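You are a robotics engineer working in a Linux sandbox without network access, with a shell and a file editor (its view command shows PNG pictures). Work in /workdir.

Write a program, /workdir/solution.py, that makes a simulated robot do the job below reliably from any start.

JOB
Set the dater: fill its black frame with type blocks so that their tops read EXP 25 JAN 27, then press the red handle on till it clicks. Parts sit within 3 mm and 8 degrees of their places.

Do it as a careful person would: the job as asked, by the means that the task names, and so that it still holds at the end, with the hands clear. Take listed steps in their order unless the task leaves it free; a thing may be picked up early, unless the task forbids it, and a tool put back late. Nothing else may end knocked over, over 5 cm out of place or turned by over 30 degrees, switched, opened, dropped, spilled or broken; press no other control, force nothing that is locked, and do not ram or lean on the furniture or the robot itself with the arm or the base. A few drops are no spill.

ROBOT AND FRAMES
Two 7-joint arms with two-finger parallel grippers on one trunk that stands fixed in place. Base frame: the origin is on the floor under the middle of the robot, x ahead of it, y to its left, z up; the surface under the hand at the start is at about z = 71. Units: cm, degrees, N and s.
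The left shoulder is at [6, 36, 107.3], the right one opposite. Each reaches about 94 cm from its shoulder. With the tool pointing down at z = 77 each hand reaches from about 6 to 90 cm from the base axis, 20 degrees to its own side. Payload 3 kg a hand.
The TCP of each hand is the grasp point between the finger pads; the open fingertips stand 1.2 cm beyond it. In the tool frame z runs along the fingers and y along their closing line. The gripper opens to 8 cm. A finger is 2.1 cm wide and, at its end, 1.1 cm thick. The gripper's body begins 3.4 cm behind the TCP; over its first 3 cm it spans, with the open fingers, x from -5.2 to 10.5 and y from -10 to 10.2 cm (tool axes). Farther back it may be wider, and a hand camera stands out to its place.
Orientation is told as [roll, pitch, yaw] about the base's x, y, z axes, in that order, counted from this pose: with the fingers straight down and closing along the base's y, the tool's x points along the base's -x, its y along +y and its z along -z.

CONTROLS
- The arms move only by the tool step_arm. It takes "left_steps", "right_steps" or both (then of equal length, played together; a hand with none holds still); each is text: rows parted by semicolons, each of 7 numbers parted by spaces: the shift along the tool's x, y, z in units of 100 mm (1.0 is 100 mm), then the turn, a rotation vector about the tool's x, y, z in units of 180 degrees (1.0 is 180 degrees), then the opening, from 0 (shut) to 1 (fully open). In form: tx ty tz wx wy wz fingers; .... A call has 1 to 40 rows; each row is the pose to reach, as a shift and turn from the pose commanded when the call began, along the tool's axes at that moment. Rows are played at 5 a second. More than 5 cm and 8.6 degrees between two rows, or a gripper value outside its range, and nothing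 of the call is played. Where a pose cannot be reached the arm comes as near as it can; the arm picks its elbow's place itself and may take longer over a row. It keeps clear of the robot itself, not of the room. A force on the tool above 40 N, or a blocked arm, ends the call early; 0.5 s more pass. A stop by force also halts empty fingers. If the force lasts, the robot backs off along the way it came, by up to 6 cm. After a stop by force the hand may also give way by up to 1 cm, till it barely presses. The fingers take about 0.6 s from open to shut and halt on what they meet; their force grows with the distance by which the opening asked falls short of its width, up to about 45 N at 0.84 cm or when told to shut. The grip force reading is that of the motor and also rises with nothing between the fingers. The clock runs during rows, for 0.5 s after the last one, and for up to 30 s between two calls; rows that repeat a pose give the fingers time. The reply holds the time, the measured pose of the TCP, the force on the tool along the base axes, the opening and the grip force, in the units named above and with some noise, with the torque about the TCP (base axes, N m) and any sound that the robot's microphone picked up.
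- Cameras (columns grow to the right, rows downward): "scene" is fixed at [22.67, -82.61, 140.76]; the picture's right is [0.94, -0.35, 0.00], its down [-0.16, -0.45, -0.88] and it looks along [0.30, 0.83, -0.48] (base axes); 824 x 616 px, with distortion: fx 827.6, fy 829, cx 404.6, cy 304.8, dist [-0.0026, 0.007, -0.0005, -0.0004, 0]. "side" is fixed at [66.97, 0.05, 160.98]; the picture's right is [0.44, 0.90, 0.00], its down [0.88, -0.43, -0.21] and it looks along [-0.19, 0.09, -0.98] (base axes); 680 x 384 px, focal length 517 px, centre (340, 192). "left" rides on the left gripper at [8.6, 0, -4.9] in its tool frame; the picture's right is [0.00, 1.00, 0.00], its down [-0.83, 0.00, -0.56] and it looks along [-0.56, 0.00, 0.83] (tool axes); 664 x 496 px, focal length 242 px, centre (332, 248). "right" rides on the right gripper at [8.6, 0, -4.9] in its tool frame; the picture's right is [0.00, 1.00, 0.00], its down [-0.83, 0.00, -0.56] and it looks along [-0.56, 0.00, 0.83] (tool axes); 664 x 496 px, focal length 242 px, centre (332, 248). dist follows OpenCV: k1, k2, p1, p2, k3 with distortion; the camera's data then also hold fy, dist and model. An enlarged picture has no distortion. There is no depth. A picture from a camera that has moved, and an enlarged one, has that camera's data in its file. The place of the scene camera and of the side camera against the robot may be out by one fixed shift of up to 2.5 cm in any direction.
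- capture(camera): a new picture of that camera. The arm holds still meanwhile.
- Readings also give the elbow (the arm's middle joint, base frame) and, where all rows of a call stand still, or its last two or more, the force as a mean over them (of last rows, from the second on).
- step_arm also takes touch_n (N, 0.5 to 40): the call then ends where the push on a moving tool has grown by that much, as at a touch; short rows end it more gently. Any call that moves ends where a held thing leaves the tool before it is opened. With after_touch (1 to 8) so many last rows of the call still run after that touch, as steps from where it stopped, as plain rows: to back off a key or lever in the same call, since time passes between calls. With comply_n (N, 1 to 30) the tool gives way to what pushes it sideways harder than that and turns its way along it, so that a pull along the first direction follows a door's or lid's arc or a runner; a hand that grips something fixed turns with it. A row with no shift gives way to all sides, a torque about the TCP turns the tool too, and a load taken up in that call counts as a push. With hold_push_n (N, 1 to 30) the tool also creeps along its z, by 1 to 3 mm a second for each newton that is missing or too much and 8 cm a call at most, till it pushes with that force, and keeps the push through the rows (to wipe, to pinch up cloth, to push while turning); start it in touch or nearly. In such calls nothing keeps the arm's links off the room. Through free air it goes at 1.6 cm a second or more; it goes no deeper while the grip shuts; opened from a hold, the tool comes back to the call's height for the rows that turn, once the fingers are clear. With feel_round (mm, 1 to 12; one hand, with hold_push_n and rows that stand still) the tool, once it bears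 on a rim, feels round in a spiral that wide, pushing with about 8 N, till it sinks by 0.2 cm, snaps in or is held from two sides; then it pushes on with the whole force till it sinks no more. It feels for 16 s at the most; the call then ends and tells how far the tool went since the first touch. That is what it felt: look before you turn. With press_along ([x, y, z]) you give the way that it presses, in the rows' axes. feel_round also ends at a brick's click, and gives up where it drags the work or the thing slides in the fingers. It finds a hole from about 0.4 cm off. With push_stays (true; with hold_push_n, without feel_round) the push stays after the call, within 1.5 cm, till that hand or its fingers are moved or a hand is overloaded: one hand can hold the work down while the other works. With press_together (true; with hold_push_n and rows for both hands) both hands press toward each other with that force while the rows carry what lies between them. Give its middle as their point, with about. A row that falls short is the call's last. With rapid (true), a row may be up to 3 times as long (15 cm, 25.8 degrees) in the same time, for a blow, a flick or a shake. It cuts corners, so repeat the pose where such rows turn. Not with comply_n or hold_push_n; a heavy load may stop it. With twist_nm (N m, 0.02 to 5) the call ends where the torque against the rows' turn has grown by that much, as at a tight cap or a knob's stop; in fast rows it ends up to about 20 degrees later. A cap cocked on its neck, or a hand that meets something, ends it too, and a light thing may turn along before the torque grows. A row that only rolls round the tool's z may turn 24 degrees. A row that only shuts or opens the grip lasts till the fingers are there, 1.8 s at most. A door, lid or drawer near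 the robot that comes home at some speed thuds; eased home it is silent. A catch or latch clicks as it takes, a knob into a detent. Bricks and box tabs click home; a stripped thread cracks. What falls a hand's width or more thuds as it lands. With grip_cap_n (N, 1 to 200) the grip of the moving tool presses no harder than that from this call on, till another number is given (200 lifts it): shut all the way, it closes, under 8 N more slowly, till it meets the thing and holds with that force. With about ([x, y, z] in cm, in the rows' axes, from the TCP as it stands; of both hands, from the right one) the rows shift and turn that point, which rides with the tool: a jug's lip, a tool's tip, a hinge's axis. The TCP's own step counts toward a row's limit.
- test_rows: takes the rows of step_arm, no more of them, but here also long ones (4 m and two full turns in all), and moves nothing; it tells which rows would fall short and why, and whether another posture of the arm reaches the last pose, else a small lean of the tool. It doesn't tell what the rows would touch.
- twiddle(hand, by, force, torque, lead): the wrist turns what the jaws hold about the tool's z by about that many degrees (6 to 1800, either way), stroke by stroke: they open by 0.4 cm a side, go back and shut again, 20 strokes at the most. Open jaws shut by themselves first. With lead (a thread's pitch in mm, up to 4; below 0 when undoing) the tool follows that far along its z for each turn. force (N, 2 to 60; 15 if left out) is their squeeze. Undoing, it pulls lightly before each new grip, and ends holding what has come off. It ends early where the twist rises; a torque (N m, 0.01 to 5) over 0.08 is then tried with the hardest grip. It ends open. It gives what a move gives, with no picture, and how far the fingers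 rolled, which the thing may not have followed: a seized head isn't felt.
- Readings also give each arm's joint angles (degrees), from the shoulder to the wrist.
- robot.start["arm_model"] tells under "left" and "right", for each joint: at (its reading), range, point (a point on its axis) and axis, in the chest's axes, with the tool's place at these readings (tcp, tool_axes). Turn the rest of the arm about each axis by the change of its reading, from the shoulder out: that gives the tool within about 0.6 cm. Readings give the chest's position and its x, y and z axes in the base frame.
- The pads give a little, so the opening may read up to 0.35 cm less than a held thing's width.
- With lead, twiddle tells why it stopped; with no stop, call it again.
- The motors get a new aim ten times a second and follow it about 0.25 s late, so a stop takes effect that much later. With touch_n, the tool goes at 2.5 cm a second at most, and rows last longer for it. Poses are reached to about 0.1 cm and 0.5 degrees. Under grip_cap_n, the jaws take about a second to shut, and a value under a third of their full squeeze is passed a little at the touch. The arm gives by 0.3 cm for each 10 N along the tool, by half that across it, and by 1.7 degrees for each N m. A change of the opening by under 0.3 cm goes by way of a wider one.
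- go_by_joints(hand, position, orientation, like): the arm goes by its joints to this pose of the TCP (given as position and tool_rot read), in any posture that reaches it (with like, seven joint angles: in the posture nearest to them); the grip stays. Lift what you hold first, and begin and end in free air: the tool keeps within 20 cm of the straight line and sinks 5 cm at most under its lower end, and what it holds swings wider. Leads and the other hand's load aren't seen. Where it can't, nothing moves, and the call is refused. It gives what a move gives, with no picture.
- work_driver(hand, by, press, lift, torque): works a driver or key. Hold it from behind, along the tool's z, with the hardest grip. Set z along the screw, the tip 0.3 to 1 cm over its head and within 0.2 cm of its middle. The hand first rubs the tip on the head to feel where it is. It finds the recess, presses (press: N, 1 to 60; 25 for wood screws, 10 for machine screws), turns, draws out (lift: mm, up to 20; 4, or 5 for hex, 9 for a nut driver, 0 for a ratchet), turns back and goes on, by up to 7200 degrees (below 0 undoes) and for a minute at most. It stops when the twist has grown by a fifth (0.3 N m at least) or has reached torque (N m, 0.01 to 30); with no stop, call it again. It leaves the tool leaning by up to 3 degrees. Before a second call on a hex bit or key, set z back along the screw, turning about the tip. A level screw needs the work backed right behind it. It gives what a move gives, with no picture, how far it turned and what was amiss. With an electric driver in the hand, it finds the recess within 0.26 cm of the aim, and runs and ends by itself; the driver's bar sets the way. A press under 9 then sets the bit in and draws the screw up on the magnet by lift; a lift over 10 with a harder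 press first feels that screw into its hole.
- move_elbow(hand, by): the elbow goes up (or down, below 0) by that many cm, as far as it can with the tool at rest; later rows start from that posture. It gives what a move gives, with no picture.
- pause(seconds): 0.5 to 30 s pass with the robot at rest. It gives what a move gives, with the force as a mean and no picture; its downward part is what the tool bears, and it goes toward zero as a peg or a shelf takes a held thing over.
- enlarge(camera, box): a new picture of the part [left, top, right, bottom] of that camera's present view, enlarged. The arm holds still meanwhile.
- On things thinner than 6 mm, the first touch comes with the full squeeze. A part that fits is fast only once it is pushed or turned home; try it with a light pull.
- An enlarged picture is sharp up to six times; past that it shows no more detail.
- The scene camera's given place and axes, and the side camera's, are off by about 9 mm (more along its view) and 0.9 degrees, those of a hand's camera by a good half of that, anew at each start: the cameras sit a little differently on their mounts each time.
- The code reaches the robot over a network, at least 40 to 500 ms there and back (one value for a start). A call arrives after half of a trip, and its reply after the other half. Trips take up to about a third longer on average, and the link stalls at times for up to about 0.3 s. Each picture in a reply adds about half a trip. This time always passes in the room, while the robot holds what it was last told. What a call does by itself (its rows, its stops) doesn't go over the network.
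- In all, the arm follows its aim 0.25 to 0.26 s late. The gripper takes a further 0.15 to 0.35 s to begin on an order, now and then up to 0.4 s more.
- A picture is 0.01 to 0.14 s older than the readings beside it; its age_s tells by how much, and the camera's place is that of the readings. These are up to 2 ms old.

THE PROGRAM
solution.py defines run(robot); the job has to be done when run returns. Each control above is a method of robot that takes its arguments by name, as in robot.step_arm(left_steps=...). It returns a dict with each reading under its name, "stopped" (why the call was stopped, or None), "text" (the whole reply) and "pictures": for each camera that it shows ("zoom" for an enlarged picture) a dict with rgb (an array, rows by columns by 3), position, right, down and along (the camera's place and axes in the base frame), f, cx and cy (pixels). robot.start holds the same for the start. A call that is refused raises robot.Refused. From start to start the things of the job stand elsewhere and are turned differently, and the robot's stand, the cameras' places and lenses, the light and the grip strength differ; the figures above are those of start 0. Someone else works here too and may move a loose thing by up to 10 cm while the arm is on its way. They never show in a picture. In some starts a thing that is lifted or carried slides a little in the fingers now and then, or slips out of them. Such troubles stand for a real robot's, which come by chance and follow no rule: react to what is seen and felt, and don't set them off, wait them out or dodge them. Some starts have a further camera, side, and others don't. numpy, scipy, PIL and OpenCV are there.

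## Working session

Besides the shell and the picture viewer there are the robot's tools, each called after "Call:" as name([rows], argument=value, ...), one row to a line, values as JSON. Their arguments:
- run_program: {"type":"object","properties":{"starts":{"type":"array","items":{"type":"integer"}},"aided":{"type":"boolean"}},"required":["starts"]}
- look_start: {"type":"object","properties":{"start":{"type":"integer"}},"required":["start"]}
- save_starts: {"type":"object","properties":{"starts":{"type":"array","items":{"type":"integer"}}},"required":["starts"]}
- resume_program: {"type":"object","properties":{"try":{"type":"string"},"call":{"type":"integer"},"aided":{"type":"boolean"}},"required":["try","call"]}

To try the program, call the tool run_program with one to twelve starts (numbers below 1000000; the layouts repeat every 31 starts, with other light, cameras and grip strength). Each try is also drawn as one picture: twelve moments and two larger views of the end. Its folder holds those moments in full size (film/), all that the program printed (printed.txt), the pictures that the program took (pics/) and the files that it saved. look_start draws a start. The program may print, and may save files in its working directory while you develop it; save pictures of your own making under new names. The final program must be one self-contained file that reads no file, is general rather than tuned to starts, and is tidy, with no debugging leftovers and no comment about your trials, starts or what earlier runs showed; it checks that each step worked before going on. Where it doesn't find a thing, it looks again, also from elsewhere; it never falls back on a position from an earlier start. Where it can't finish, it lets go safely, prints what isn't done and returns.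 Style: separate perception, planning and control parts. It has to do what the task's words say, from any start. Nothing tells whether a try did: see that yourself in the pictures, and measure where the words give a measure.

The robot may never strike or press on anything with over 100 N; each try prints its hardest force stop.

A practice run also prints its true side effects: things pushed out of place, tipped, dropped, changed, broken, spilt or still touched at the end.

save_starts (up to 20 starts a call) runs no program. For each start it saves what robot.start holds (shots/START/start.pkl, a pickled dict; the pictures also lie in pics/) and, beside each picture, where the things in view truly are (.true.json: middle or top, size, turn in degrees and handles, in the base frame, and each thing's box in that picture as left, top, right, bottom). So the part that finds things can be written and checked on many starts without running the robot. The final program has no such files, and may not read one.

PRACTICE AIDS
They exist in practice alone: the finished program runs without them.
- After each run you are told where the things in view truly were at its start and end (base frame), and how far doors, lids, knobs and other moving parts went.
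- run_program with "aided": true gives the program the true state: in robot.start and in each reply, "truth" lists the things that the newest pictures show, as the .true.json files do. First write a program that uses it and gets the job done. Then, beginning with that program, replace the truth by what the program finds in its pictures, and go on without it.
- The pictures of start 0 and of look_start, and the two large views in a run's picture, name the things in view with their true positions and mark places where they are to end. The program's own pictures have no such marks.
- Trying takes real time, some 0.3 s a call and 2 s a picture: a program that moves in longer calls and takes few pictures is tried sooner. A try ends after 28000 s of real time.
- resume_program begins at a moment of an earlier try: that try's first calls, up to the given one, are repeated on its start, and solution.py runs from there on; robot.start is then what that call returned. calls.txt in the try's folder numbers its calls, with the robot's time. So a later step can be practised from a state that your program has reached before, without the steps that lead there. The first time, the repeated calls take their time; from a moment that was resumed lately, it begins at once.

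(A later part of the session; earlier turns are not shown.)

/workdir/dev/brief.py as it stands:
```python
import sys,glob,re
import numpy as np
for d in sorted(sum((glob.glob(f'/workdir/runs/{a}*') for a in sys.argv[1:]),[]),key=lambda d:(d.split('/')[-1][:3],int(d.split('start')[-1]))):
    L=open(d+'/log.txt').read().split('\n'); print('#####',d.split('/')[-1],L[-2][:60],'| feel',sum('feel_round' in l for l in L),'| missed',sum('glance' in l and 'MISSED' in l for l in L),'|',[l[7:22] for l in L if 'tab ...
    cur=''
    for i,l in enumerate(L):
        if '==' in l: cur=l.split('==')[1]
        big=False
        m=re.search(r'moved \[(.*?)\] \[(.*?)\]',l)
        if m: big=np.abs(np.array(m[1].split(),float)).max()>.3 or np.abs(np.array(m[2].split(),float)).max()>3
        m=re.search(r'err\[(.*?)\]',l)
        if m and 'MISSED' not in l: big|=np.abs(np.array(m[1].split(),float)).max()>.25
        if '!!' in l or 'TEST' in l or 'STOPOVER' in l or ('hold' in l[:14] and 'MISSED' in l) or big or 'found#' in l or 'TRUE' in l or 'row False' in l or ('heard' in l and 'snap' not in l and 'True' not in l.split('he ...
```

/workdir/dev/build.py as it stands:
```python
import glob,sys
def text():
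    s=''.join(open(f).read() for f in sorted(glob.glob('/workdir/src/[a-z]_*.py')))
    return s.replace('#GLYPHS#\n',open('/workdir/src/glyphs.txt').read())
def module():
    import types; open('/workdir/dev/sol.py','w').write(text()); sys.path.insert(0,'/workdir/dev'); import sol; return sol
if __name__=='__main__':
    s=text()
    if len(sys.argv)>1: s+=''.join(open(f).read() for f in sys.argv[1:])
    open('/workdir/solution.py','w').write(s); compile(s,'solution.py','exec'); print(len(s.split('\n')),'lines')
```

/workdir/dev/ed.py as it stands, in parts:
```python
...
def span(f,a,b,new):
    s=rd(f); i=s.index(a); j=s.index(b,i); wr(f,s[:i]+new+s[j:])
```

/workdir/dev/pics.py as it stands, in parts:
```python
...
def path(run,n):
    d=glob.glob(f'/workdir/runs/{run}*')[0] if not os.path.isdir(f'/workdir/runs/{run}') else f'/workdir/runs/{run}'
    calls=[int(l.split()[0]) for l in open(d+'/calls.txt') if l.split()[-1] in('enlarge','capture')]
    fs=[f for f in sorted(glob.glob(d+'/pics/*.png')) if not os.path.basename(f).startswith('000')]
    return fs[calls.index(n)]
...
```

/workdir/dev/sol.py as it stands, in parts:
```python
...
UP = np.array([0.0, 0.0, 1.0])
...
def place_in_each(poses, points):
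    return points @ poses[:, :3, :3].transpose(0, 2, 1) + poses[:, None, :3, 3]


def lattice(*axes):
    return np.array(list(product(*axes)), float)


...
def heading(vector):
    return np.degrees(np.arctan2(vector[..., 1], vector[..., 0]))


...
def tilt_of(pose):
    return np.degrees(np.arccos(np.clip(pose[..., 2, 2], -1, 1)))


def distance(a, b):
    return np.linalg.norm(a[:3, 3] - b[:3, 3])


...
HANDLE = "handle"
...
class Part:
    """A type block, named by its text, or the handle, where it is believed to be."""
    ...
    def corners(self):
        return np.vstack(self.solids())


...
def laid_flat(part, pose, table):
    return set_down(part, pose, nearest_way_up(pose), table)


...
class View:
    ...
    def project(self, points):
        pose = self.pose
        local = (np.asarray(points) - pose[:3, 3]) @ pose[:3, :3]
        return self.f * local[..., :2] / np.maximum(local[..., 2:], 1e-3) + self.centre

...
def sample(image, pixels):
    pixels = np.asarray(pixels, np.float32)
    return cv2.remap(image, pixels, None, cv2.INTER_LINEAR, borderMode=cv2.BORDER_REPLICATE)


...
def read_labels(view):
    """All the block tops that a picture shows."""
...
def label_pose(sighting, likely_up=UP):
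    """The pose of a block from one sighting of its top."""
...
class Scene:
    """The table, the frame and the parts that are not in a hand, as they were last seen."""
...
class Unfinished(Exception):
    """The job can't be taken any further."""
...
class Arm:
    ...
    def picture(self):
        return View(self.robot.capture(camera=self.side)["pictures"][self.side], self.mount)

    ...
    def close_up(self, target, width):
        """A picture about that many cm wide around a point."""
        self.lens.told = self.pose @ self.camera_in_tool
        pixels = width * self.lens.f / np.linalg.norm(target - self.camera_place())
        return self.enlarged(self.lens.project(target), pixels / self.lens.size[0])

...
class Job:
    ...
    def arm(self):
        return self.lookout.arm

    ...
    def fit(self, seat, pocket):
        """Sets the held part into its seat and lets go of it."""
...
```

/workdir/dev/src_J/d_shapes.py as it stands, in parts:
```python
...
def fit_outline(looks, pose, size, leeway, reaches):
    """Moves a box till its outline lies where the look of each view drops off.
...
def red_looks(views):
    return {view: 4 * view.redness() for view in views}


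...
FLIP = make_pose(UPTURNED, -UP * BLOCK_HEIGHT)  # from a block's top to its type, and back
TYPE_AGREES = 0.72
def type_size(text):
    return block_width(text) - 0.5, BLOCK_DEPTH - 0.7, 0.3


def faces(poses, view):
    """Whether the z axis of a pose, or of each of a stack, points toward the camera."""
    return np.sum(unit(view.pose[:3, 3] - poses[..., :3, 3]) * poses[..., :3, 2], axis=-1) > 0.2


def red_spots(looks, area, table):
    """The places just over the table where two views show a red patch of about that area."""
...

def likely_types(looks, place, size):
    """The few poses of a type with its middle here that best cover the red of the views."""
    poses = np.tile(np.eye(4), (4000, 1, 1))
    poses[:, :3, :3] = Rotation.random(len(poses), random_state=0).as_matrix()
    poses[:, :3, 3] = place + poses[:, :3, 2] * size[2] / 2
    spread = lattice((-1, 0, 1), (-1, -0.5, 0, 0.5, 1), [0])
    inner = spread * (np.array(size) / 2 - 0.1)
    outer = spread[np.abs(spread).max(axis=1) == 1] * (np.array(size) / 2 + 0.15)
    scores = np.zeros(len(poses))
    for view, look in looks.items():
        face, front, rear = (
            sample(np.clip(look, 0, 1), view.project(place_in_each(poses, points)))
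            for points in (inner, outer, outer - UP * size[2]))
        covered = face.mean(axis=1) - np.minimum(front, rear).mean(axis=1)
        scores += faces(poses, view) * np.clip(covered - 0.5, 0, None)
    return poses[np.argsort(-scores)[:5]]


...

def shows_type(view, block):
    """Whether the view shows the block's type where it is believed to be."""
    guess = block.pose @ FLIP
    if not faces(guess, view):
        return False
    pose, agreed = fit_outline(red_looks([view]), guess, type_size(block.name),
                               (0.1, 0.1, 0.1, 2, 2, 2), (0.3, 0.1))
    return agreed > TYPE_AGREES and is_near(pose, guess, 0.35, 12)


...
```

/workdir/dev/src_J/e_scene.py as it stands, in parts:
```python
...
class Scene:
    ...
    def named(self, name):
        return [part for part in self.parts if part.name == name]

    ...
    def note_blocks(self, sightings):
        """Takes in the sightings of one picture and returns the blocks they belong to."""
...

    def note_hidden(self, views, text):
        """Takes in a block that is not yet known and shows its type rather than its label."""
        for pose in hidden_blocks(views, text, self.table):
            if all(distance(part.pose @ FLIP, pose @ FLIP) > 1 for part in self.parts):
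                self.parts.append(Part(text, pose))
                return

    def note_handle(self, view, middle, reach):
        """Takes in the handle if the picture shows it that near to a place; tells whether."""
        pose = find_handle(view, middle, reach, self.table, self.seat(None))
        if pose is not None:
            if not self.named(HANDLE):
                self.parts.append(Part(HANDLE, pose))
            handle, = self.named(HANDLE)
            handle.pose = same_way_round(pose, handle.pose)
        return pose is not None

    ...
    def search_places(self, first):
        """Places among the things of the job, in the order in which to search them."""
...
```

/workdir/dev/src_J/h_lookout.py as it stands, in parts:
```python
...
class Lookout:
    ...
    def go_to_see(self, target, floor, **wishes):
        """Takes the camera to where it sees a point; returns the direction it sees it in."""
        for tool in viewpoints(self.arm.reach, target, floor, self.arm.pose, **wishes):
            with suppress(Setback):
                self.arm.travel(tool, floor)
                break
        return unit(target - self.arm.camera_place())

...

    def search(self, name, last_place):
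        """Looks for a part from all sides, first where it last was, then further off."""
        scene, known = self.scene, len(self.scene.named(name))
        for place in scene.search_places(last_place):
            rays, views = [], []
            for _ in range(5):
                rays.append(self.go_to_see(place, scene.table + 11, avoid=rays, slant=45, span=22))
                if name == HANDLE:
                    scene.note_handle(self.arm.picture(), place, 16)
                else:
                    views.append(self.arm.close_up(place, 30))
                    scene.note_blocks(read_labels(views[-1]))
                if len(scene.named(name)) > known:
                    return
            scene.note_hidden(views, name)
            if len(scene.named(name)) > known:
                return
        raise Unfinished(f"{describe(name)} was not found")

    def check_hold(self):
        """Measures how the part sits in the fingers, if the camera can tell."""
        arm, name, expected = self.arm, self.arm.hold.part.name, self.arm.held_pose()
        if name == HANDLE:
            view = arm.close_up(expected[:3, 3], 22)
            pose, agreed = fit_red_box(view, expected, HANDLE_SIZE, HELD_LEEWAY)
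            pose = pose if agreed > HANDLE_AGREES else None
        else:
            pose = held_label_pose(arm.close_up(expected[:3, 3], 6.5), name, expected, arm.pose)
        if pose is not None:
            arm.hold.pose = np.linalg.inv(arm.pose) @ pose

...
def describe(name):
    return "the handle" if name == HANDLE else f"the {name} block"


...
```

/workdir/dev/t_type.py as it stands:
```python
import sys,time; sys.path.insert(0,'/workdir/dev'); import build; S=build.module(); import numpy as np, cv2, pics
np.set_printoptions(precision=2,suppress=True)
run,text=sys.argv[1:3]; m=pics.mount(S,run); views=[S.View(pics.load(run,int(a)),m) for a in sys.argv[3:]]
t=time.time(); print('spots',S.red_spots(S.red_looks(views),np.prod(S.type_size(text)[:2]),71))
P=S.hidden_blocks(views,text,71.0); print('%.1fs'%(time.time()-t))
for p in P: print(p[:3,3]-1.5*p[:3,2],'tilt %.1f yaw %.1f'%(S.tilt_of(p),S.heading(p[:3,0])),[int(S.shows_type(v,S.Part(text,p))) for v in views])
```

```bash
cd /workdir && export OMP_NUM_THREADS=1 OPENBLAS_NUM_THREADS=1; cp -r src dev/src_K; cat dev/ed.py; cat > /tmp/e1.py <<'E'
import sys; sys.path.insert(0,'/workdir/dev'); from ed import *
span('d_shapes.py','def likely_types(','def shows_type(','''def likely_types(looks, place, text, table):
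    """The few poses of a type with its middle here that best cover the red of the views."""
    size = type_size(text)
    poses = np.tile(np.eye(4), (4000, 1, 1))
    poses[:, :3, :3] = Rotation.random(len(poses), random_state=0).as_matrix()
    poses[:, :3, 3] = place + poses[:, :3, 2] * size[2] / 2
    poses = poses[clears_table(poses @ FLIP, text, table)]
    spread = lattice((-1, 0, 1), (-1, -0.5, 0, 0.5, 1), [0])
    inner = spread * (np.array(size) / 2 - 0.1)
    outer = spread[np.abs(spread).max(axis=1) == 1] * (np.array(size) / 2 + 0.15)
    scores = np.zeros(len(poses))
    for view, look in looks.items() if len(poses) else ():
        face, front, rear = (
            sample(np.clip(look, 0, 1), view.project(place_in_each(poses, points)))
            for points in (inner, outer, outer - UP * size[2]))
        covered = face.mean(axis=1) - np.minimum(front, rear).mean(axis=1)
        scores += faces(poses, view) * np.clip(covered - 0.5, 0, None)
    return poses[np.argsort(-scores)[:5]]


def clears_table(poses, text, table):
    """Whether a block stays out of the table, for each pose of a stack."""
    return place_in_each(poses, Part(text, None).corners())[..., 2].min(axis=1) > table - 0.45


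def fit_type(looks, guess, text, table):
    """A block's poses, free and flat on the table, each with how well its type then agrees."""
    size = type_size(text)
    free, agreed = fit_outline(looks, guess, size, (1, 1, 1, 20, 20, 20), (0.25, 0.15, 0.1))
    yield free @ FLIP, agreed, 0.0
    flat = laid_flat(Part(text, None), free @ FLIP, table) @ FLIP
    flat[:2, 3] = free[:2, 3]
    upward = np.abs(flat[2, :3])
    leeway = np.r_[1.03 - upward, 0.05 + 20 * upward]
    flat, agreed = fit_outline(looks, flat, size, leeway, (0.25, 0.15, 0.1))
    yield flat @ FLIP, agreed, 0.12


def hidden_blocks(views, text, table):
    """The poses, or those poses end for end, of such blocks as show their type in two views."""
    looks, size, fits = red_looks(views), type_size(text), []
    for place in red_spots(looks, size[0] * size[1], table):
        for guess in likely_types(looks, place, text, table):
            showing = {view: look for view, look in looks.items() if faces(guess, view)
                       and sample(look, [[view.project(place)]]) > 0.5}
            for pose, agreed, bonus in fit_type(showing, guess, text, table) if len(showing) > 1 else ():
                print('   ', place, pose[:3,3]-1.5*pose[:3,2], 'tilt %.1f'%tilt_of(pose), 'head %.1f %.1f'%(heading(pose[:3,2]),heading(pose[:3,0])), len(showing), '%.2f'%agreed, bonus)
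                if agreed > TYPE_AGREES and clears_table(pose[None], text, table):
                    fits.append((agreed + bonus + 0.05 * len(showing), pose))
    return [pose for _, pose in sorted(fits, key=lambda fit: -fit[0])]


''')
E
python3 /tmp/e1.py; python3 dev/t_type.py 032_start102 7 149 152 155 158 161; python3 dev/t_type.py 032_start102 7 149 152 155 158 161 164 167 172 248 251 256
```

```text
def sub(f,a,b,n=1):
    f='/workdir/src/'+f; s=open(f).read(); assert a in s,(f,a); open(f,'w').write(s.replace(a,b,n))
def between(f,a,b,new):
    f='/workdir/src/'+f; s=open(f).read(); i=s.index(a); j=s.index(b,i+1) if b else len(s); open(f,'w').write(s[:i]+new+s[j:])
def rd(f): return open('/workdir/src/'+f).read()
def wr(f,s): open('/workdir/src/'+f,'w').write(s)
def rep(f,a,b):
    s=rd(f); assert s.count(a)==1,(f,a,s.count(a)); wr(f,s.replace(a,b))
def span(f,a,b,new):
    s=rd(f); i=s.index(a); j=s.index(b,i); wr(f,s[:i]+new+s[j:])
spots [array([66.89, -5.75, 71.71]), array([70.23,  2.98, 73.36]), array([69.82,  5.43, 75.64])]
    [66.89 -5.75 71.71] [68.26 -6.07 71.54] tilt 94.8 head -14.1 -29.2 2 0.85 0.0
    [66.89 -5.75 71.71] [68.25 -6.1  71.66] tilt 90.0 head -15.5 -32.2 2 0.85 0.12
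    [66.89 -5.75 71.71] [68.26 -6.09 71.62] tilt 91.7 head -14.9 153.8 3 0.75 0.0
    [66.89 -5.75 71.71] [68.26 -6.09 71.66] tilt 90.0 head -15.3 163.7 3 0.75 0.12
    [66.89 -5.75 71.71] [68.26 -6.06 71.54] tilt 94.7 head -13.8 -32.0 2 0.85 0.0
    [66.89 -5.75 71.71] [68.26 -6.1  71.66] tilt 90.0 head -15.7 -31.9 2 0.85 0.12
    [66.89 -5.75 71.71] [68.26 -6.07 71.52] tilt 95.3 head -14.1 153.0 2 0.85 0.0
    [66.89 -5.75 71.71] [68.26 -6.09 71.66] tilt 90.0 head -15.4 148.0 2 0.85 0.12
    [66.89 -5.75 71.71] [68.26 -6.12 71.63] tilt 90.4 head -16.3 -123.6 3 0.74 0.0
    [66.89 -5.75 71.71] [68.26 -6.1  71.66] tilt 90.0 head -15.4 161.7 3 0.75 0.12
    [69.82  5.43 75.64] [68.61  5.39 75.05] tilt 115.9 head -178.2 -93.8 2 0.00 0.0
    [69.82  5.43 75.64] [68.45  5.46 72.1 ] tilt 90.0 head 178.9 -91.1 2 0.00 0.12
    [69.82  5.43 75.64] [69.03  4.94 74.66] tilt 136.6 head -148.3 -96.0 2 0.00 0.0
    [69.82  5.43 75.64] [69.91  5.48 72.5 ] tilt 180.0 head 160.5 -105.0 2 0.00 0.12
0.4s
[68.25 -6.1  71.66] tilt 90.0 yaw -32.2 [1, 0, 0, 0, 0]
[68.26 -6.1  71.66] tilt 90.0 yaw -31.9 [1, 0, 0, 0, 0]
[68.26 -6.09 71.66] tilt 90.0 yaw 148.0 [1, 0, 0, 0, 0]
[68.26 -6.09 71.66] tilt 90.0 yaw 163.7 [1, 0, 0, 0, 0]
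[68.26 -6.1  71.66] tilt 90.0 yaw 161.7 [1, 0, 0, 0, 0]
[68.26 -6.07 71.54] tilt 94.8 yaw -29.2 [1, 0, 0, 0, 0]
[68.26 -6.06 71.54] tilt 94.7 yaw -32.0 [1, 0, 0, 0, 0]
[68.26 -6.07 71.52] tilt 95.3 yaw 153.0 [1, 0, 0, 0, 0]
[68.26 -6.09 71.62] tilt 91.7 yaw 153.8 [1, 0, 0, 0, 0]
[68.26 -6.12 71.63] tilt 90.4 yaw -123.6 [1, 0, 0, 0, 0]
spots [array([66.89, -5.75, 71.71]), array([70.23,  2.98, 73.36]), array([69.82,  5.43, 75.64])]
    [66.89 -5.75 71.71] [68.21 -6.05 71.56] tilt 95.7 head -13.6 -39.7 4 0.92 0.0
    [66.89 -5.75 71.71] [68.21 -6.08 71.7 ] tilt 90.0 head -15.1 -42.2 4 0.92 0.12
    [66.89 -5.75 71.71] [68.23 -6.05 71.58] tilt 94.4 head -13.3 137.5 5 0.85 0.0
    [66.89 -5.75 71.71] [68.24 -6.08 71.68] tilt 90.0 head -14.3 127.3 5 0.84 0.12
    [66.89 -5.75 71.71] [68.21 -6.05 71.56] tilt 95.5 head -13.7 -37.3 4 0.92 0.0
    [66.89 -5.75 71.71] [68.21 -6.08 71.7 ] tilt 90.0 head -15.0 -43.8 4 0.92 0.12
    [66.89 -5.75 71.71] [68.21 -6.05 71.56] tilt 95.4 head -13.7 141.5 4 0.92 0.0
    [66.89 -5.75 71.71] [68.21 -6.08 71.7 ] tilt 90.0 head -15.0 136.2 4 0.92 0.12
    [66.89 -5.75 71.71] [68.23 -6.06 71.58] tilt 94.6 head -13.6 -40.9 5 0.85 0.0
    [66.89 -5.75 71.71] [68.24 -6.08 71.68] tilt 90.0 head -14.3 -52.7 5 0.84 0.12
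    [70.23  2.98 73.36] [69.13  3.75 73.19] tilt 97.4 head 144.8 -120.2 5 0.00 0.0
    [70.23  2.98 73.36] [69.09  3.71 72.1 ] tilt 90.0 head 147.1 -122.9 5 0.00 0.12
    [70.23  2.98 73.36] [69.21  3.85 73.2 ] tilt 96.8 head 139.4 -128.6 5 0.00 0.0
    [70.23  2.98 73.36] [69.18  3.84 72.1 ] tilt 90.0 head 140.4 -129.6 5 0.00 0.12
    [70.23  2.98 73.36] [69.15  3.52 72.75] tilt 117.0 head 153.5 178.9 5 0.00 0.0
    [70.23  2.98 73.36] [68.97  3.52 71.7 ] tilt 90.0 head 156.4 17.6 5 0.00 0.12
    [70.23  2.98 73.36] [69.18  3.67 72.85] tilt 112.1 head 146.4 60.4 5 0.00 0.0
    [70.23  2.98 73.36] [69.06  3.69 72.1 ] tilt 90.0 head 148.5 58.5 5 0.00 0.12
    [70.23  2.98 73.36] [69.32  3.96 73.18] tilt 97.6 head 132.9 49.3 5 0.00 0.0
    [70.23  2.98 73.36] [69.25  3.92 72.1 ] tilt 90.0 head 135.7 45.7 5 0.00 0.12
    [69.82  5.43 75.64] [68.61  5.39 75.05] tilt 115.9 head -178.2 -93.8 4 0.00 0.0
    [69.82  5.43 75.64] [68.45  5.46 72.1 ] tilt 90.0 head 178.9 -91.1 4 0.00 0.12
    [69.82  5.43 75.64] [69.03  4.94 74.66] tilt 136.6 head -148.3 -96.0 4 0.00 0.0
    [69.82  5.43 75.64] [69.91  5.48 72.5 ] tilt 180.0 head 160.5 -105.0 4 0.00 0.12
1.0s
[68.21 -6.08 71.7 ] tilt 90.0 yaw -42.2 [1, 0, 0, 0, 0, 0, 0, 1, 0, 0, 1]
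[68.21 -6.08 71.7 ] tilt 90.0 yaw -43.8 [1, 0, 0, 0, 0, 0, 0, 1, 0, 0, 1]
[68.21 -6.08 71.7 ] tilt 90.0 yaw 136.2 [1, 0, 0, 0, 0, 0, 0, 1, 0, 0, 1]
[68.24 -6.08 71.68] tilt 90.0 yaw 127.3 [1, 0, 0, 0, 0, 0, 0, 1, 0, 0, 1]
[68.24 -6.08 71.68] tilt 90.0 yaw -52.7 [1, 0, 0, 0, 0, 0, 0, 1, 0, 0, 1]
[68.21 -6.05 71.56] tilt 95.7 yaw -39.7 [1, 0, 0, 0, 0, 0, 0, 1, 0, 0, 1]
[68.21 -6.05 71.56] tilt 95.5 yaw -37.3 [1, 0, 0, 0, 0, 0, 0, 1, 0, 0, 1]
[68.21 -6.05 71.56] tilt 95.4 yaw 141.5 [1, 0, 0, 0, 0, 0, 0, 1, 0, 0, 1]
[68.23 -6.05 71.58] tilt 94.4 yaw 137.5 [1, 0, 0, 0, 0, 0, 0, 1, 0, 0, 1]
[68.23 -6.06 71.58] tilt 94.6 yaw -40.9 [1, 0, 0, 0, 0, 0, 0, 1, 0, 0, 1]
```

```bash
cd /workdir && export OMP_NUM_THREADS=1 OPENBLAS_NUM_THREADS=1; cat > /tmp/e2.py <<'E'
import sys; sys.path.insert(0,'/workdir/dev'); from ed import *
span('d_shapes.py','def likely_types(','def shows_type(','''def clears_table(poses, text, table):
    """Whether a block stays out of the table, for each pose of a stack."""
    return place_in_each(poses, Part(text, None).corners())[..., 2].min(axis=1) > table - 0.45


def likely_types(looks, place, text, table):
    """The few poses of a type with its middle here that best cover the red of the views."""
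    size = type_size(text)
    poses = np.tile(np.eye(4), (4000, 1, 1))
    poses[:, :3, :3] = Rotation.random(len(poses), random_state=0).as_matrix()
    poses[:, :3, 3] = place + poses[:, :3, 2] * size[2] / 2
    spread = lattice((-1, 0, 1), (-1, -0.5, 0, 0.5, 1), [0])
    inner = spread * (np.array(size) / 2 - 0.1)
    outer = spread[np.abs(spread).max(axis=1) == 1] * (np.array(size) / 2 + 0.15)
    scores = np.zeros(len(poses))
    for view, look in looks.items():
        face, front, rear = (
            sample(np.clip(look, 0, 1), view.project(place_in_each(poses, points)))
            for points in (inner, outer, outer - UP * size[2]))
        covered = face.mean(axis=1) - np.minimum(front, rear).mean(axis=1)
        scores += faces(poses, view) * np.clip(covered - 0.5, 0, None)
    return poses[np.argsort(-scores * clears_table(poses @ FLIP, text, table))[:5]]


def fit_type(looks, guess, text, table):
    """A block's poses that fit its type, in any way or flat on the table, and their merits."""
    size, reaches = type_size(text), (0.25, 0.15, 0.1)
    free, agreed = fit_outline(looks, guess, size, (1, 1, 1, 20, 20, 20), reaches)
    if agreed > TYPE_AGREES and clears_table(free[None] @ FLIP, text, table):
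        yield free @ FLIP, agreed
    flat = laid_flat(Part(text, None), free @ FLIP, table) @ FLIP
    flat[:2, 3], upward = free[:2, 3], np.abs(flat[2, :3])
    flat, agreed = fit_outline(looks, flat, size, np.r_[1.03 - upward, 0.05 + 20 * upward], reaches)
    if agreed > TYPE_AGREES:
        yield flat @ FLIP, agreed + 0.12


def hidden_blocks(views, text, table):
    """The poses, or those poses end for end, of such blocks as show their type in two views."""
    looks, fits = red_looks(views), []
    for place in red_spots(looks, np.prod(type_size(text)[:2]), table):
        for guess in likely_types(looks, place, text, table):
            showing = {view: look for view, look in looks.items() if faces(guess, view)
                       and sample(look, [[view.project(place)]]) > 0.5}
            if len(showing) > 1:
                fits += [(pose, merit + 0.05 * len(showing))
                         for pose, merit in fit_type(showing, guess, text, table)]
    return [pose for pose, _ in sorted(fits, key=lambda fit: -fit[1])]


''')
span('e_scene.py','    def note_hidden(','    def note_handle(','''    def hidden_block(self, views, text):
        """A block that is not yet known and shows its type rather than its label, or None."""
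        for pose in hidden_blocks(views, text, self.table):
            if all(distance(part.pose @ FLIP, pose @ FLIP) > 1 for part in self.parts):
                return Part(text, pose)
        return None

''')
span('h_lookout.py','    def search(','    def check_hold(','''    def search(self, name, last_place):
        """Looks for a part, first where it last was, then further off."""
        if not any(self.look_round(name, place) for place in self.scene.search_places(last_place)):
            raise Unfinished(f"{describe(name)} was not found")

    def look_round(self, name, place):
        """Tells whether a further such part is seen from any side; a red type gets a closer look."""
        scene, known, views = self.scene, len(self.scene.named(name)), []
        for width in (30, 12):
            rays = []
            for _ in range(5):
                rays.append(self.go_to_see(place, scene.table + 11, avoid=rays, slant=45, span=22))
                if name == HANDLE:
                    scene.note_handle(self.arm.picture(), place, 16)
                else:
                    views.append(self.arm.close_up(place, width))
                    scene.note_blocks(read_labels(views[-1]))
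                if len(scene.named(name)) > known:
                    return True
            hidden = scene.hidden_block(views, name)
            if hidden is None:
                return False
            place = hidden.pose[:3, 3]
        scene.parts.append(hidden)
        return True

''')
E
python3 /tmp/e2.py; python3 dev/t_type.py 032_start102 7 149 152 155 158 161 | head -4; python3 dev/build.py dev/hooks.py; python3 dev/lint.py; grep -n "" runs/032_start102/calls.txt | sed -n 138,150p
```

```text
spots [array([66.89, -5.75, 71.71]), array([70.23,  2.98, 73.36]), array([69.82,  5.43, 75.64])]
0.7s
[68.25 -6.1  71.66] tilt 90.0 yaw -32.2 [1, 0, 0, 0, 0]
[68.26 -6.1  71.66] tilt 90.0 yaw -31.9 [1, 0, 0, 0, 0]
2250 lines
long 1878 101 """Tells whether a further such part is seen from any side; a red type gets a closer look."""
long 2177 112 _N = {'exp': 'EXP', 'two': '2', 'five': '5', 'jan': 'JAN', 'seven': '7', 'one': '1', 'jun': 'JUN', 'three': '3'}
long 2179 103 def _p(T): return '[%.2f %.2f %.2f | %.1f t%.1f]' % (*T[:3, 3], yaw_and_lean(T[:3, :3])[0], tilt_of(T))
long 2180 116 def _tp(T): return '[%.2f %.2f %.2f | %.1f l%.1f]' % (*T[:3, 3], yaw_and_lean(T[:3, :3] @ TOOL_DOWN)[0], lean_of(T))
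long 2183 126 T = [t for t in _ST['truth'] if (t['name'] == 'dater handle' if name == HANDLE else _N.get(t['name'].split()[0]) == name
long 2186 105 return ' err%s yaw%.1f tilt %s' % (c - t['centre'], wrap(heading(pose[:3, 0]) - t['yaw']), t['tilt'])
long 2195 131 if k == 'test_rows' and 'every row is in reach' not in r['text']: _log('   TEST', r['text'][:300].replace('\n', ' / '))
long 2197 139 ex = [l[:110] for l in r['text'].split('\n') if l and not l.startswith(('left', 'right', 'chest', 'time', 'stops so far'
long 2201 214 if ex or 'hold_push_n' in kw: _log('   #%d' % _ST['n'], {a: b for a, b in kw.items() if 'steps' not in a and a != 'press
long 2218 159 if not r and not s.stopped and 'hold_push_n' not in k: _log('!! short #%d' % _ST['n'], _tp(poses[-1]), _tp(s.pose), len(
long 2221 234 _wrap(Arm, 'play'); _wrap(Arm, 'travel'); _wrap(Arm, 'glide'); _wrap(Job, 'pick'); _wrap(Job, 'reach_for'); _wrap(Job, '
long 2222 103 _wrap(Arm, 'grip', after=lambda s, r, h, *a: '  grip %s gap %.2f at %s' % (h.name, s.gap, _tp(s.pose)))
long 2223 232 _wrap(Lookout, 'calibrate', after=lambda s, r, *a: 'calibrated %s doubt %.3f mount %s %s z %s' % (s.arm.side, s.arm.moun
long 2224 208 _wrap(Lookout, 'first_survey', after=lambda s, r: 'table %.2f frame %s\n' % (s.scene.table, _p(s.scene.frame)) + '\n'.jo
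long 2225 180 _wrap(Lookout, 'glance', after=lambda s, r, p: '  glance#%d %s %s %s res %.0f%s' % (_ST['pic'], p.name, 'seen' if r else
long 2226 178 _wrap(Lookout, 'search', before=lambda s, n, p: '!! search %s near %s' % (n, p), after=lambda s, r, n, p: '   found#%d %
long 2227 122 _wrap(Lookout, 'measure_frame', after=lambda s, r, g: 'measure_frame#%d %s %s' % (_ST['pic'], r, r and _p(s.scene.frame)
long 2228 193 _wrap(Lookout, 'read_row', after=lambda s, r: 'row %s %s' % (r, [np.round((np.linalg.inv(s.scene.seat(k)) @ s.scene.seat
long 2232 206 _log('  hold#%d' % _ST['pic'], 'MISSED' if h.pose is old else 'moved %s %s' % (h.pose[:3, 3] - old[:3, 3], turn_vector(d
long 2235 266 _wrap(Job, 'plan', after=lambda s, r, p, k: '  plan %s cost %.1f %s open %.1f tool %s grasp %s goal %s' % ('final' if r.
long 2236 227 _wrap(Job, 'sink_block', before=lambda s, seat: '  touch at %s' % (np.linalg.inv(seat) @ s.arm.held_pose())[:3, 3], afte
long 2237 253 _wrap(Job, 'press_handle', before=lambda s, seat: '  touch at %s' % (np.linalg.inv(seat) @ s.arm.held_pose())[:3, 3], af
long 2242 277 if tilt_of(part.pose) > 20: _ST['d'] = _ST.get('d', 0) + 1; _pk.dump(dict(table=s.scene.table, frame=s.scene.frame, bare
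unused said 2210
unused const _PICS
undefined set()
138:138 191.0 s test_rows
139:139 192.5 s step_arm
140:140 192.8 s test_rows
141:141 197.3 s step_arm
142:142 199.1 s step_arm
143:143 201.3 s step_arm
144:144 201.5 s test_rows
145:145 205.0 s step_arm
146:146 206.6 s step_arm
147:147 206.8 s test_rows
148:148 208.3 s step_arm
149:149 208.6 s enlarge
150:150 209.4 s test_rows
```

```bash
cd /workdir && python3 - <<'E'
import sys; sys.path.insert(0,'/workdir/dev'); from ed import *
rep('h_lookout.py','"""Tells whether a further such part is seen from any side; a red type gets a closer look."""','"""Whether a further such part is seen from some side; a red type gets a closer look."""')
E
python3 dev/build.py dev/hooks.py
```

```text
2250 lines
```

Call:
run_program(starts=[102,133,124,125], aided=true)

```text
start 102: the program ran to its end; ended at 355 s after 252 calls; force stops 0; side effects: none; picture: runs/033_start102/film.png
truly, at the start (base frame, cm): exp type block middle [50.9, -16.0, 72.5], turned -69.0 degrees; two type block middle [56.7, -3.8, 72.6], turned -149.0 degrees; five type block middle [35.9, -4.6, 72.5], turned 114.0 degrees; jan type block middle [53.5, -8.4, 72.5], turned 82.0 degrees; two type block middle [43.7, 1.4, 72.5], turned 154.0 degrees; seven type block middle [58.1, -14.3, 72.5], turned -149.0 degrees; dater handle middle [69.0, 3.0, 73.8], turned 73.0 degrees; kitchen scale tare button middle [57.9, -24.7, 72.9], slid to -0.0 (shut 0.0, open 0.2); kitchen scale middle [67.9, -26.9, 71.9], turned -135.0 degrees; three type block middle [44.0, -11.9, 72.9], turned -135.0 degrees; dater frame middle [62.6, 14.5, 72.8], turned -135.0 degrees; jun type block middle [51.8, -4.0, 72.9], turned -135.0 degrees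; one type block middle [46.0, -1.4, 72.9], turned -135.0 degrees; order card middle [76.7, -15.2, 71.0], turned -47.0 degrees; ink pad middle [79.5, -44.2, 71.8], turned -135.0 degrees; black marker pen middle [74.9, -2.6, 71.9], turned 135.0 degrees
truly, at the end (base frame, cm): exp type block middle [66.2, 18.1, 73.1], turned -135.0 degrees; two type block middle [64.5, 16.4, 73.1], turned -135.0 degrees; five type block middle [63.2, 15.0, 73.1], turned -135.0 degrees; jan type block middle [61.4, 13.3, 73.1], turned -135.0 degrees; two type block middle [59.7, 11.6, 73.1], turned -135.0 degrees; seven type block middle [58.4, 10.3, 73.1], turned -135.0 degrees; dater handle middle [62.6, 14.4, 76.3], turned -135.0 degrees; dater frame middle [62.6, 14.4, 72.8], turned -135.0 degrees; jun type block middle [51.8, -4.0, 72.9], turned -135.0 degrees; marker cap middle [78.6, 0.7, 72.0], turned 134.0 degrees; black marker pen middle [74.9, -2.6, 71.9], turned 135.0 degrees; one type block middle [46.0, -1.4, 72.9], turned -135.0 degrees; three type block middle [44.0, -11.9, 72.9], turned -135.0 degrees; order card middle [76.7, -15.2, 71.0], turned -47.0 degrees; kitchen scale tare button middle [57.9, -24.7, 72.9], slid to -0.0 (shut 0.0, open 0.2)
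truly, parts that move: kitchen scale tare button slides from 0 (shut) to 2 (open) mm: -0 at the start, -0 to -0 on the way, -0 at the end; right front corner flap tab turns from 0 (shut) to 60 (open) degrees: 0 at the start, 0 to 0 on the way, 0 at the end; top cabinet drawer slides from 0 (shut) to 455 (open) mm: 0 at the start, 0 to 0 on the way, 0 at the end
The dater reads EXP 25 JAN 27 and its handle is on.

start 133: the program ran to its end; ended at 322 s after 269 calls; force stops 0; side effects: none; picture: runs/033_start133/film.png
truly, at the start (base frame, cm): exp type block middle [50.9, -16.0, 72.5], turned -69.0 degrees; two type block middle [56.7, -3.8, 72.6], turned -149.0 degrees; five type block middle [35.9, -4.6, 72.5], turned 114.0 degrees; jan type block middle [53.5, -8.4, 72.5], turned 82.0 degrees; two type block middle [43.7, 1.4, 72.5], turned 154.0 degrees; seven type block middle [58.1, -14.3, 72.5], turned -149.0 degrees; dater handle middle [69.0, 3.0, 73.8], turned 73.0 degrees; kitchen scale tare button middle [57.9, -24.7, 72.9], slid to -0.0 (shut 0.0, open 0.2); three type block middle [44.0, -11.9, 72.9], turned -135.0 degrees; jun type block middle [51.8, -4.0, 72.9], turned -135.0 degrees; kitchen scale middle [67.9, -26.9, 71.9], turned -135.0 degrees; dater frame middle [62.6, 14.5, 72.8], turned -135.0 degrees; one type block middle [46.0, -1.4, 72.9], turned -135.0 degrees; order card middle [76.7, -15.2, 71.0], turned -47.0 degrees; black marker pen middle [74.9, -2.6, 71.9], turned 135.0 degrees; card offcut middle [84.2, -24.7, 71.0], turned -115.0 degrees
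truly, at the end (base frame, cm): exp type block middle [66.3, 18.3, 73.1], turned -135.0 degrees; two type block middle [64.5, 16.5, 73.1], turned -135.0 degrees; five type block middle [63.3, 15.2, 73.1], turned -135.0 degrees; jan type block middle [61.4, 13.4, 73.1], turned -135.0 degrees; two type block middle [59.7, 11.6, 73.1], turned -135.0 degrees; seven type block middle [58.4, 10.4, 73.1], turned -135.0 degrees; dater handle middle [62.6, 14.6, 76.3], turned -135.0 degrees; dater frame middle [62.6, 14.6, 72.8], turned -135.0 degrees; jun type block middle [51.8, -4.0, 72.9], turned -135.0 degrees; marker cap middle [78.6, 0.7, 72.0], turned 134.0 degrees; black marker pen middle [74.9, -2.6, 71.9], turned 135.0 degrees; one type block middle [46.0, -1.4, 72.9], turned -135.0 degrees; three type block middle [44.0, -11.9, 72.9], turned -135.0 degrees; order card middle [76.7, -15.2, 71.0], turned -47.0 degrees; kitchen scale tare button middle [57.9, -24.7, 72.9], slid to -0.0 (shut 0.0, open 0.2)
truly, parts that move: kitchen scale tare button slides from 0 (shut) to 2 (open) mm: -0 at the start, -0 to -0 on the way, -0 at the end; top cabinet drawer slides from 0 (shut) to 455 (open) mm: 0 at the start, 0 to 0 on the way, 0 at the end
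The dater reads EXP 25 JAN 27 and its handle is on.

start 124: the program ran to its end; ended at 297 s after 244 calls; force stops 0; side effects: none; picture: runs/033_start124/film.png
truly, at the start (base frame, cm): exp type block middle [54.8, -1.1, 72.9], turned -135.0 degrees; two type block middle [62.5, -5.2, 72.5], turned -114.0 degrees; five type block middle [57.2, 15.6, 72.5], turned -51.0 degrees; jan type block middle [74.8, 5.1, 72.5], turned -69.0 degrees; two type block middle [61.8, -11.3, 72.5], turned -4.0 degrees; seven type block middle [79.4, 10.1, 72.5], turned -134.0 degrees; dater handle middle [74.9, 15.1, 73.8], turned -151.0 degrees; three type block middle [51.1, -4.8, 72.9], turned -135.0 degrees; jun type block middle [58.9, 3.1, 72.9], turned -135.0 degrees; one type block middle [53.0, 5.7, 72.9], turned -135.0 degrees; kitchen scale tare button middle [65.0, -17.6, 72.9], slid to -0.0 (shut 0.0, open 0.2); dater frame middle [69.6, 21.6, 72.8], turned -135.0 degrees; kitchen scale middle [75.0, -19.8, 71.9], turned -135.0 degrees; black marker pen middle [82.0, 4.5, 71.9], turned 135.0 degrees; order card middle [83.8, -8.1, 71.0], turned -47.0 degrees
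truly, at the end (base frame, cm): exp type block middle [73.3, 25.2, 73.1], turned -136.0 degrees; two type block middle [71.6, 23.4, 73.1], turned -134.0 degrees; five type block middle [70.3, 22.2, 73.1], turned -135.0 degrees; jan type block middle [68.5, 20.5, 73.1], turned -135.0 degrees; two type block middle [66.8, 18.6, 73.1], turned -135.0 degrees; seven type block middle [65.5, 17.4, 73.1], turned -134.0 degrees; dater handle middle [69.7, 21.5, 76.3], turned -135.0 degrees; dater frame middle [69.7, 21.5, 72.8], turned -135.0 degrees; jun type block middle [58.9, 3.1, 72.9], turned -135.0 degrees; marker cap middle [85.6, 7.8, 72.0], turned 134.0 degrees; black marker pen middle [82.0, 4.5, 71.9], turned 135.0 degrees; one type block middle [53.0, 5.7, 72.9], turned -135.0 degrees; three type block middle [51.1, -4.8, 72.9], turned -135.0 degrees; order card middle [83.8, -8.1, 71.0], turned -47.0 degrees; kitchen scale tare button middle [65.0, -17.6, 72.9], slid to -0.0 (shut 0.0, open 0.2)
truly, parts that move: kitchen scale tare button slides from 0 (shut) to 2 (open) mm: -0 at the start, -0 to -0 on the way, -0 at the end; top cabinet drawer slides from 0 (shut) to 455 (open) mm: 0 at the start, 0 to 0 on the way, 0 at the end; right front corner flap tab turns from 0 (shut) to 60 (open) degrees: 0 at the start, 0 to 0 on the way, 0 at the end; right front corner flap turns from 0 (shut) to 90 (open) degrees: 0 at the start, 0 to 0 on the way, 0 at the end; right front corner flap turns from 0 (shut) to 90 (open) degrees: 0 at the start, 0 to 0 on the way, 0 at the end; right front corner flap turns from 0 (shut) to 90 (open) degrees: 0 at the start, 0 to 0 on the way, 0 at the end
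The dater reads EXP 25 JAN 27 and its handle is on.

start 125: the program ran to its end; ended at 420 s after 346 calls; force stops 0; side effects: none; picture: runs/033_start125/film.png
truly, at the start (base frame, cm): exp type block middle [84.5, 18.9, 72.5], turned 72.0 degrees; two type block middle [64.7, 5.5, 72.5], turned 74.0 degrees; five type block middle [51.9, -2.1, 72.5], turned 51.0 degrees; jan type block middle [73.8, -11.5, 72.5], turned 60.0 degrees; two type block middle [62.1, -18.6, 72.5], turned -62.0 degrees; seven type block middle [67.5, 1.5, 72.5], turned -163.0 degrees; dater handle middle [81.0, 6.7, 73.8], turned -130.0 degrees; three type block middle [54.6, -15.4, 72.9], turned -135.0 degrees; dater frame middle [73.2, 11.0, 72.8], turned -135.0 degrees; kitchen scale tare button middle [68.5, -28.2, 72.9], slid to -0.0 (shut 0.0, open 0.2); jun type block middle [62.4, -7.6, 72.9], turned -135.0 degrees; one type block middle [56.6, -4.9, 72.9], turned -135.0 degrees; kitchen scale middle [78.5, -30.4, 71.9], turned -135.0 degrees
truly, at the end (base frame, cm): exp type block middle [76.9, 14.6, 73.1], turned -135.0 degrees; two type block middle [75.1, 12.9, 73.1], turned -135.0 degrees; five type block middle [73.8, 11.6, 73.1], turned -135.0 degrees; jan type block middle [72.1, 9.8, 73.1], turned -135.0 degrees; two type block middle [70.3, 8.1, 73.1], turned -136.0 degrees; seven type block middle [69.0, 6.8, 73.1], turned -135.0 degrees; dater handle middle [73.2, 11.0, 76.3], turned -135.0 degrees; dater frame middle [73.2, 11.0, 72.8], turned -135.0 degrees; jun type block middle [62.4, -7.6, 72.9], turned -135.0 degrees; marker cap middle [89.2, -2.8, 72.0], turned 134.0 degrees; black marker pen middle [85.6, -6.1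, 71.9], turned 135.0 degrees; one type block middle [56.6, -4.9, 72.9], turned -135.0 degrees; three type block middle [54.6, -15.4, 72.9], turned -135.0 degrees; order card middle [87.3, -18.7, 71.0], turned -47.0 degrees; kitchen scale tare button middle [68.5, -28.2, 72.9], slid to -0.0 (shut 0.0, open 0.2)
truly, parts that move: kitchen scale tare button slides from 0 (shut) to 2 (open) mm: -0 at the start, -0 to -0 on the way, -0 at the end; right front corner flap tab turns from 0 (shut) to 60 (open) degrees: 0 at the start, 0 to 0 on the way, 0 at the end; right front corner flap turns from 0 (shut) to 90 (open) degrees: 0 at the start, 0 to 0 on the way, 0 at the end; right front corner flap turns from 0 (shut) to 90 (open) degrees: 0 at the start, 0 to 0 on the way, 0 at the end; top cabinet drawer slides from 0 (shut) to 455 (open) mm: 0 at the start, 0 to 0 on the way, 0 at the end; right front corner flap turns from 0 (shut) to 90 (open) degrees: 0 at the start, 0 to 0 on the way, 0 at the end
The dater reads EXP 25 JAN 27 and its handle is on.
```

```bash
cd /workdir && python3 dev/brief.py 033
```

```text
##### 033_start102  354.6 end calls 252 real 344 cpu 24 | feel 1 | missed 0 | ['table 70.96 fra'] ['0.019']
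 handle None  341.6   hold#244 moved [ 0.34 -0.06  0.26] [ 0.5  0.6 -0.3] [62.25 14.67 78.20 | -134.4 t0.6]  err[-0.13  0.07 -0.  ] yaw0.6 tilt 1
##### 033_start124  296.8 end calls 244 real 289 cpu 24 | feel 0 | missed 1 | ['table 70.96 fra'] ['0.017']
##### 033_start125  420.4 end calls 346 real 438 cpu 43 | feel 1 | missed 3 | ['table 70.90 fra'] ['0.020']
 EXP 0    202.5   plan STOPOVER cost 9.2 fitter open 4.0 tool [84.43 18.89 73.70 | -17.6 l10.0] grasp [ 0.   0.  -0.2] goal [82.00 23.00 73.90 | 80.0 t0.0]
 JAN 3    289.4   plan STOPOVER cost 11.1 fitter open 4.0 tool [73.79 -11.38 73.70 | -29.9 l20.0] grasp [ 0.   0.  -0.2] goal [73.00 -1.00 73.90 | 100.0 t0.0]
##### 033_start133  321.7 end calls 269 real 308 cpu 25 | feel 0 | missed 0 | ['table 70.96 fra'] ['0.018']
 5 2       93.3 !! Dropped the part slipped out of the fingers in play
 5 2       93.3 !! search 5 near [57.53 11.12 80.61]
 5 2       96.1    found#84 ['[52.26 6.97 74.56 | -180.0 t0.4]']
 2 4      128.9 !! search 2 near None
 2 4      140.8    found#124 ['[64.34 16.41 74.49 | -134.9 t0.4]', '[43.65 1.30 73.96 | 154.2 t0.0]']
```

Call:
resume_program(try="032_start102", call=146, aided=true)

```text
start 102: the program crashed; ended at 203 s after 0 calls; force stops 0; side effects: none; picture: runs/034_start102/film.png
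truly, at the start (base frame, cm): exp type block middle [50.9, -16.0, 72.5], turned -69.0 degrees; two type block middle [56.7, -3.8, 72.6], turned -149.0 degrees; five type block middle [35.9, -4.6, 72.5], turned 114.0 degrees; jan type block middle [53.5, -8.4, 72.5], turned 82.0 degrees; two type block middle [43.7, 1.4, 72.5], turned 154.0 degrees; seven type block middle [58.1, -14.3, 72.5], turned -149.0 degrees; dater handle middle [69.0, 3.0, 73.8], turned 73.0 degrees; kitchen scale tare button middle [57.9, -24.7, 72.9], slid to -0.0 (shut 0.0, open 0.2); kitchen scale middle [67.9, -26.9, 71.9], turned -135.0 degrees; three type block middle [44.0, -11.9, 72.9], turned -135.0 degrees; dater frame middle [62.6, 14.5, 72.8], turned -135.0 degrees; jun type block middle [51.8, -4.0, 72.9], turned -135.0 degrees; one type block middle [46.0, -1.4, 72.9], turned -135.0 degrees; order card middle [76.7, -15.2, 71.0], turned -47.0 degrees; ink pad middle [79.5, -44.2, 71.8], turned -135.0 degrees; black marker pen middle [74.9, -2.6, 71.9], turned 135.0 degrees
truly, at the end (base frame, cm): exp type block middle [50.9, -16.0, 72.5], turned -69.0 degrees; two type block middle [64.5, 16.4, 73.1], turned -136.0 degrees; five type block middle [63.2, 15.2, 73.8], turned -135.0 degrees; jan type block middle [53.5, -8.4, 72.5], turned 82.0 degrees; two type block middle [59.7, 11.7, 73.1], turned -135.0 degrees; seven type block middle [58.1, -14.3, 72.5], turned -149.0 degrees; dater handle middle [69.0, 3.0, 73.8], turned 73.0 degrees; dater frame middle [62.6, 14.5, 72.8], turned -135.0 degrees; jun type block middle [51.8, -4.0, 72.9], turned -135.0 degrees; one type block middle [46.0, -1.4, 72.9], turned -135.0 degrees; black marker pen middle [74.9, -2.6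, 71.9], turned 135.0 degrees; marker cap middle [78.6, 0.7, 72.0], turned 134.0 degrees; three type block middle [44.0, -11.9, 72.9], turned -135.0 degrees; order card middle [76.7, -15.2, 71.0], turned -47.0 degrees; kitchen scale tare button middle [57.9, -24.7, 72.9], slid to -0.0 (shut 0.0, open 0.2); top cabinet drawer middle [70.9, -1.6, 50.3], slid to 0.0 (shut 0.0, open 45.5)
truly, parts that move: kitchen scale tare button slides from 0 (shut) to 2 (open) mm: -0 at the start, -0 to -0 on the way, -0 at the end; top cabinet drawer slides from 0 (shut) to 455 (open) mm: 0 at the start, 0 to 0 on the way, 0 at the end
Traceback (most recent call last):
  File "solution.py", line 2247, in run
    try: _run(_Robot(robot))
         ~~~~^^^^^^^^^^^^^^^
  File "solution.py", line 2164, in run
    job = Job(robot)
  File "solution.py", line 1948, in __init__
    self.arms = [Arm(robot, "left"), Arm(robot, "right")]
                 ~~~^^^^^^^^^^^^^^^
  File "solution.py", line 1562, in __init__
    self.lens = View(start["pictures"][side], self.mount)
                     ~~~~~~~~~~~~~~~~~^^^^^^
KeyError: 'left'
```

```bash
cd /workdir && sed -e 's/^DROPS, LEANS, HANDLE_P = .*/DROPS, LEANS, HANDLE_P = 2, (35, 45, 55), 0.0/' dev/x_drop.py > dev/x_hide.py && cat >> dev/x_hide.py <<'E'
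_nb = Scene.note_blocks
def _hide(s, sightings): return _nb(s, [e for e in sightings if tilt_of(label_pose(e)) < 70 or s.frame is None])
Scene.note_blocks = _hide
E
python3 dev/build.py dev/hooks.py dev/x_hide.py
```

```text
2289 lines
```

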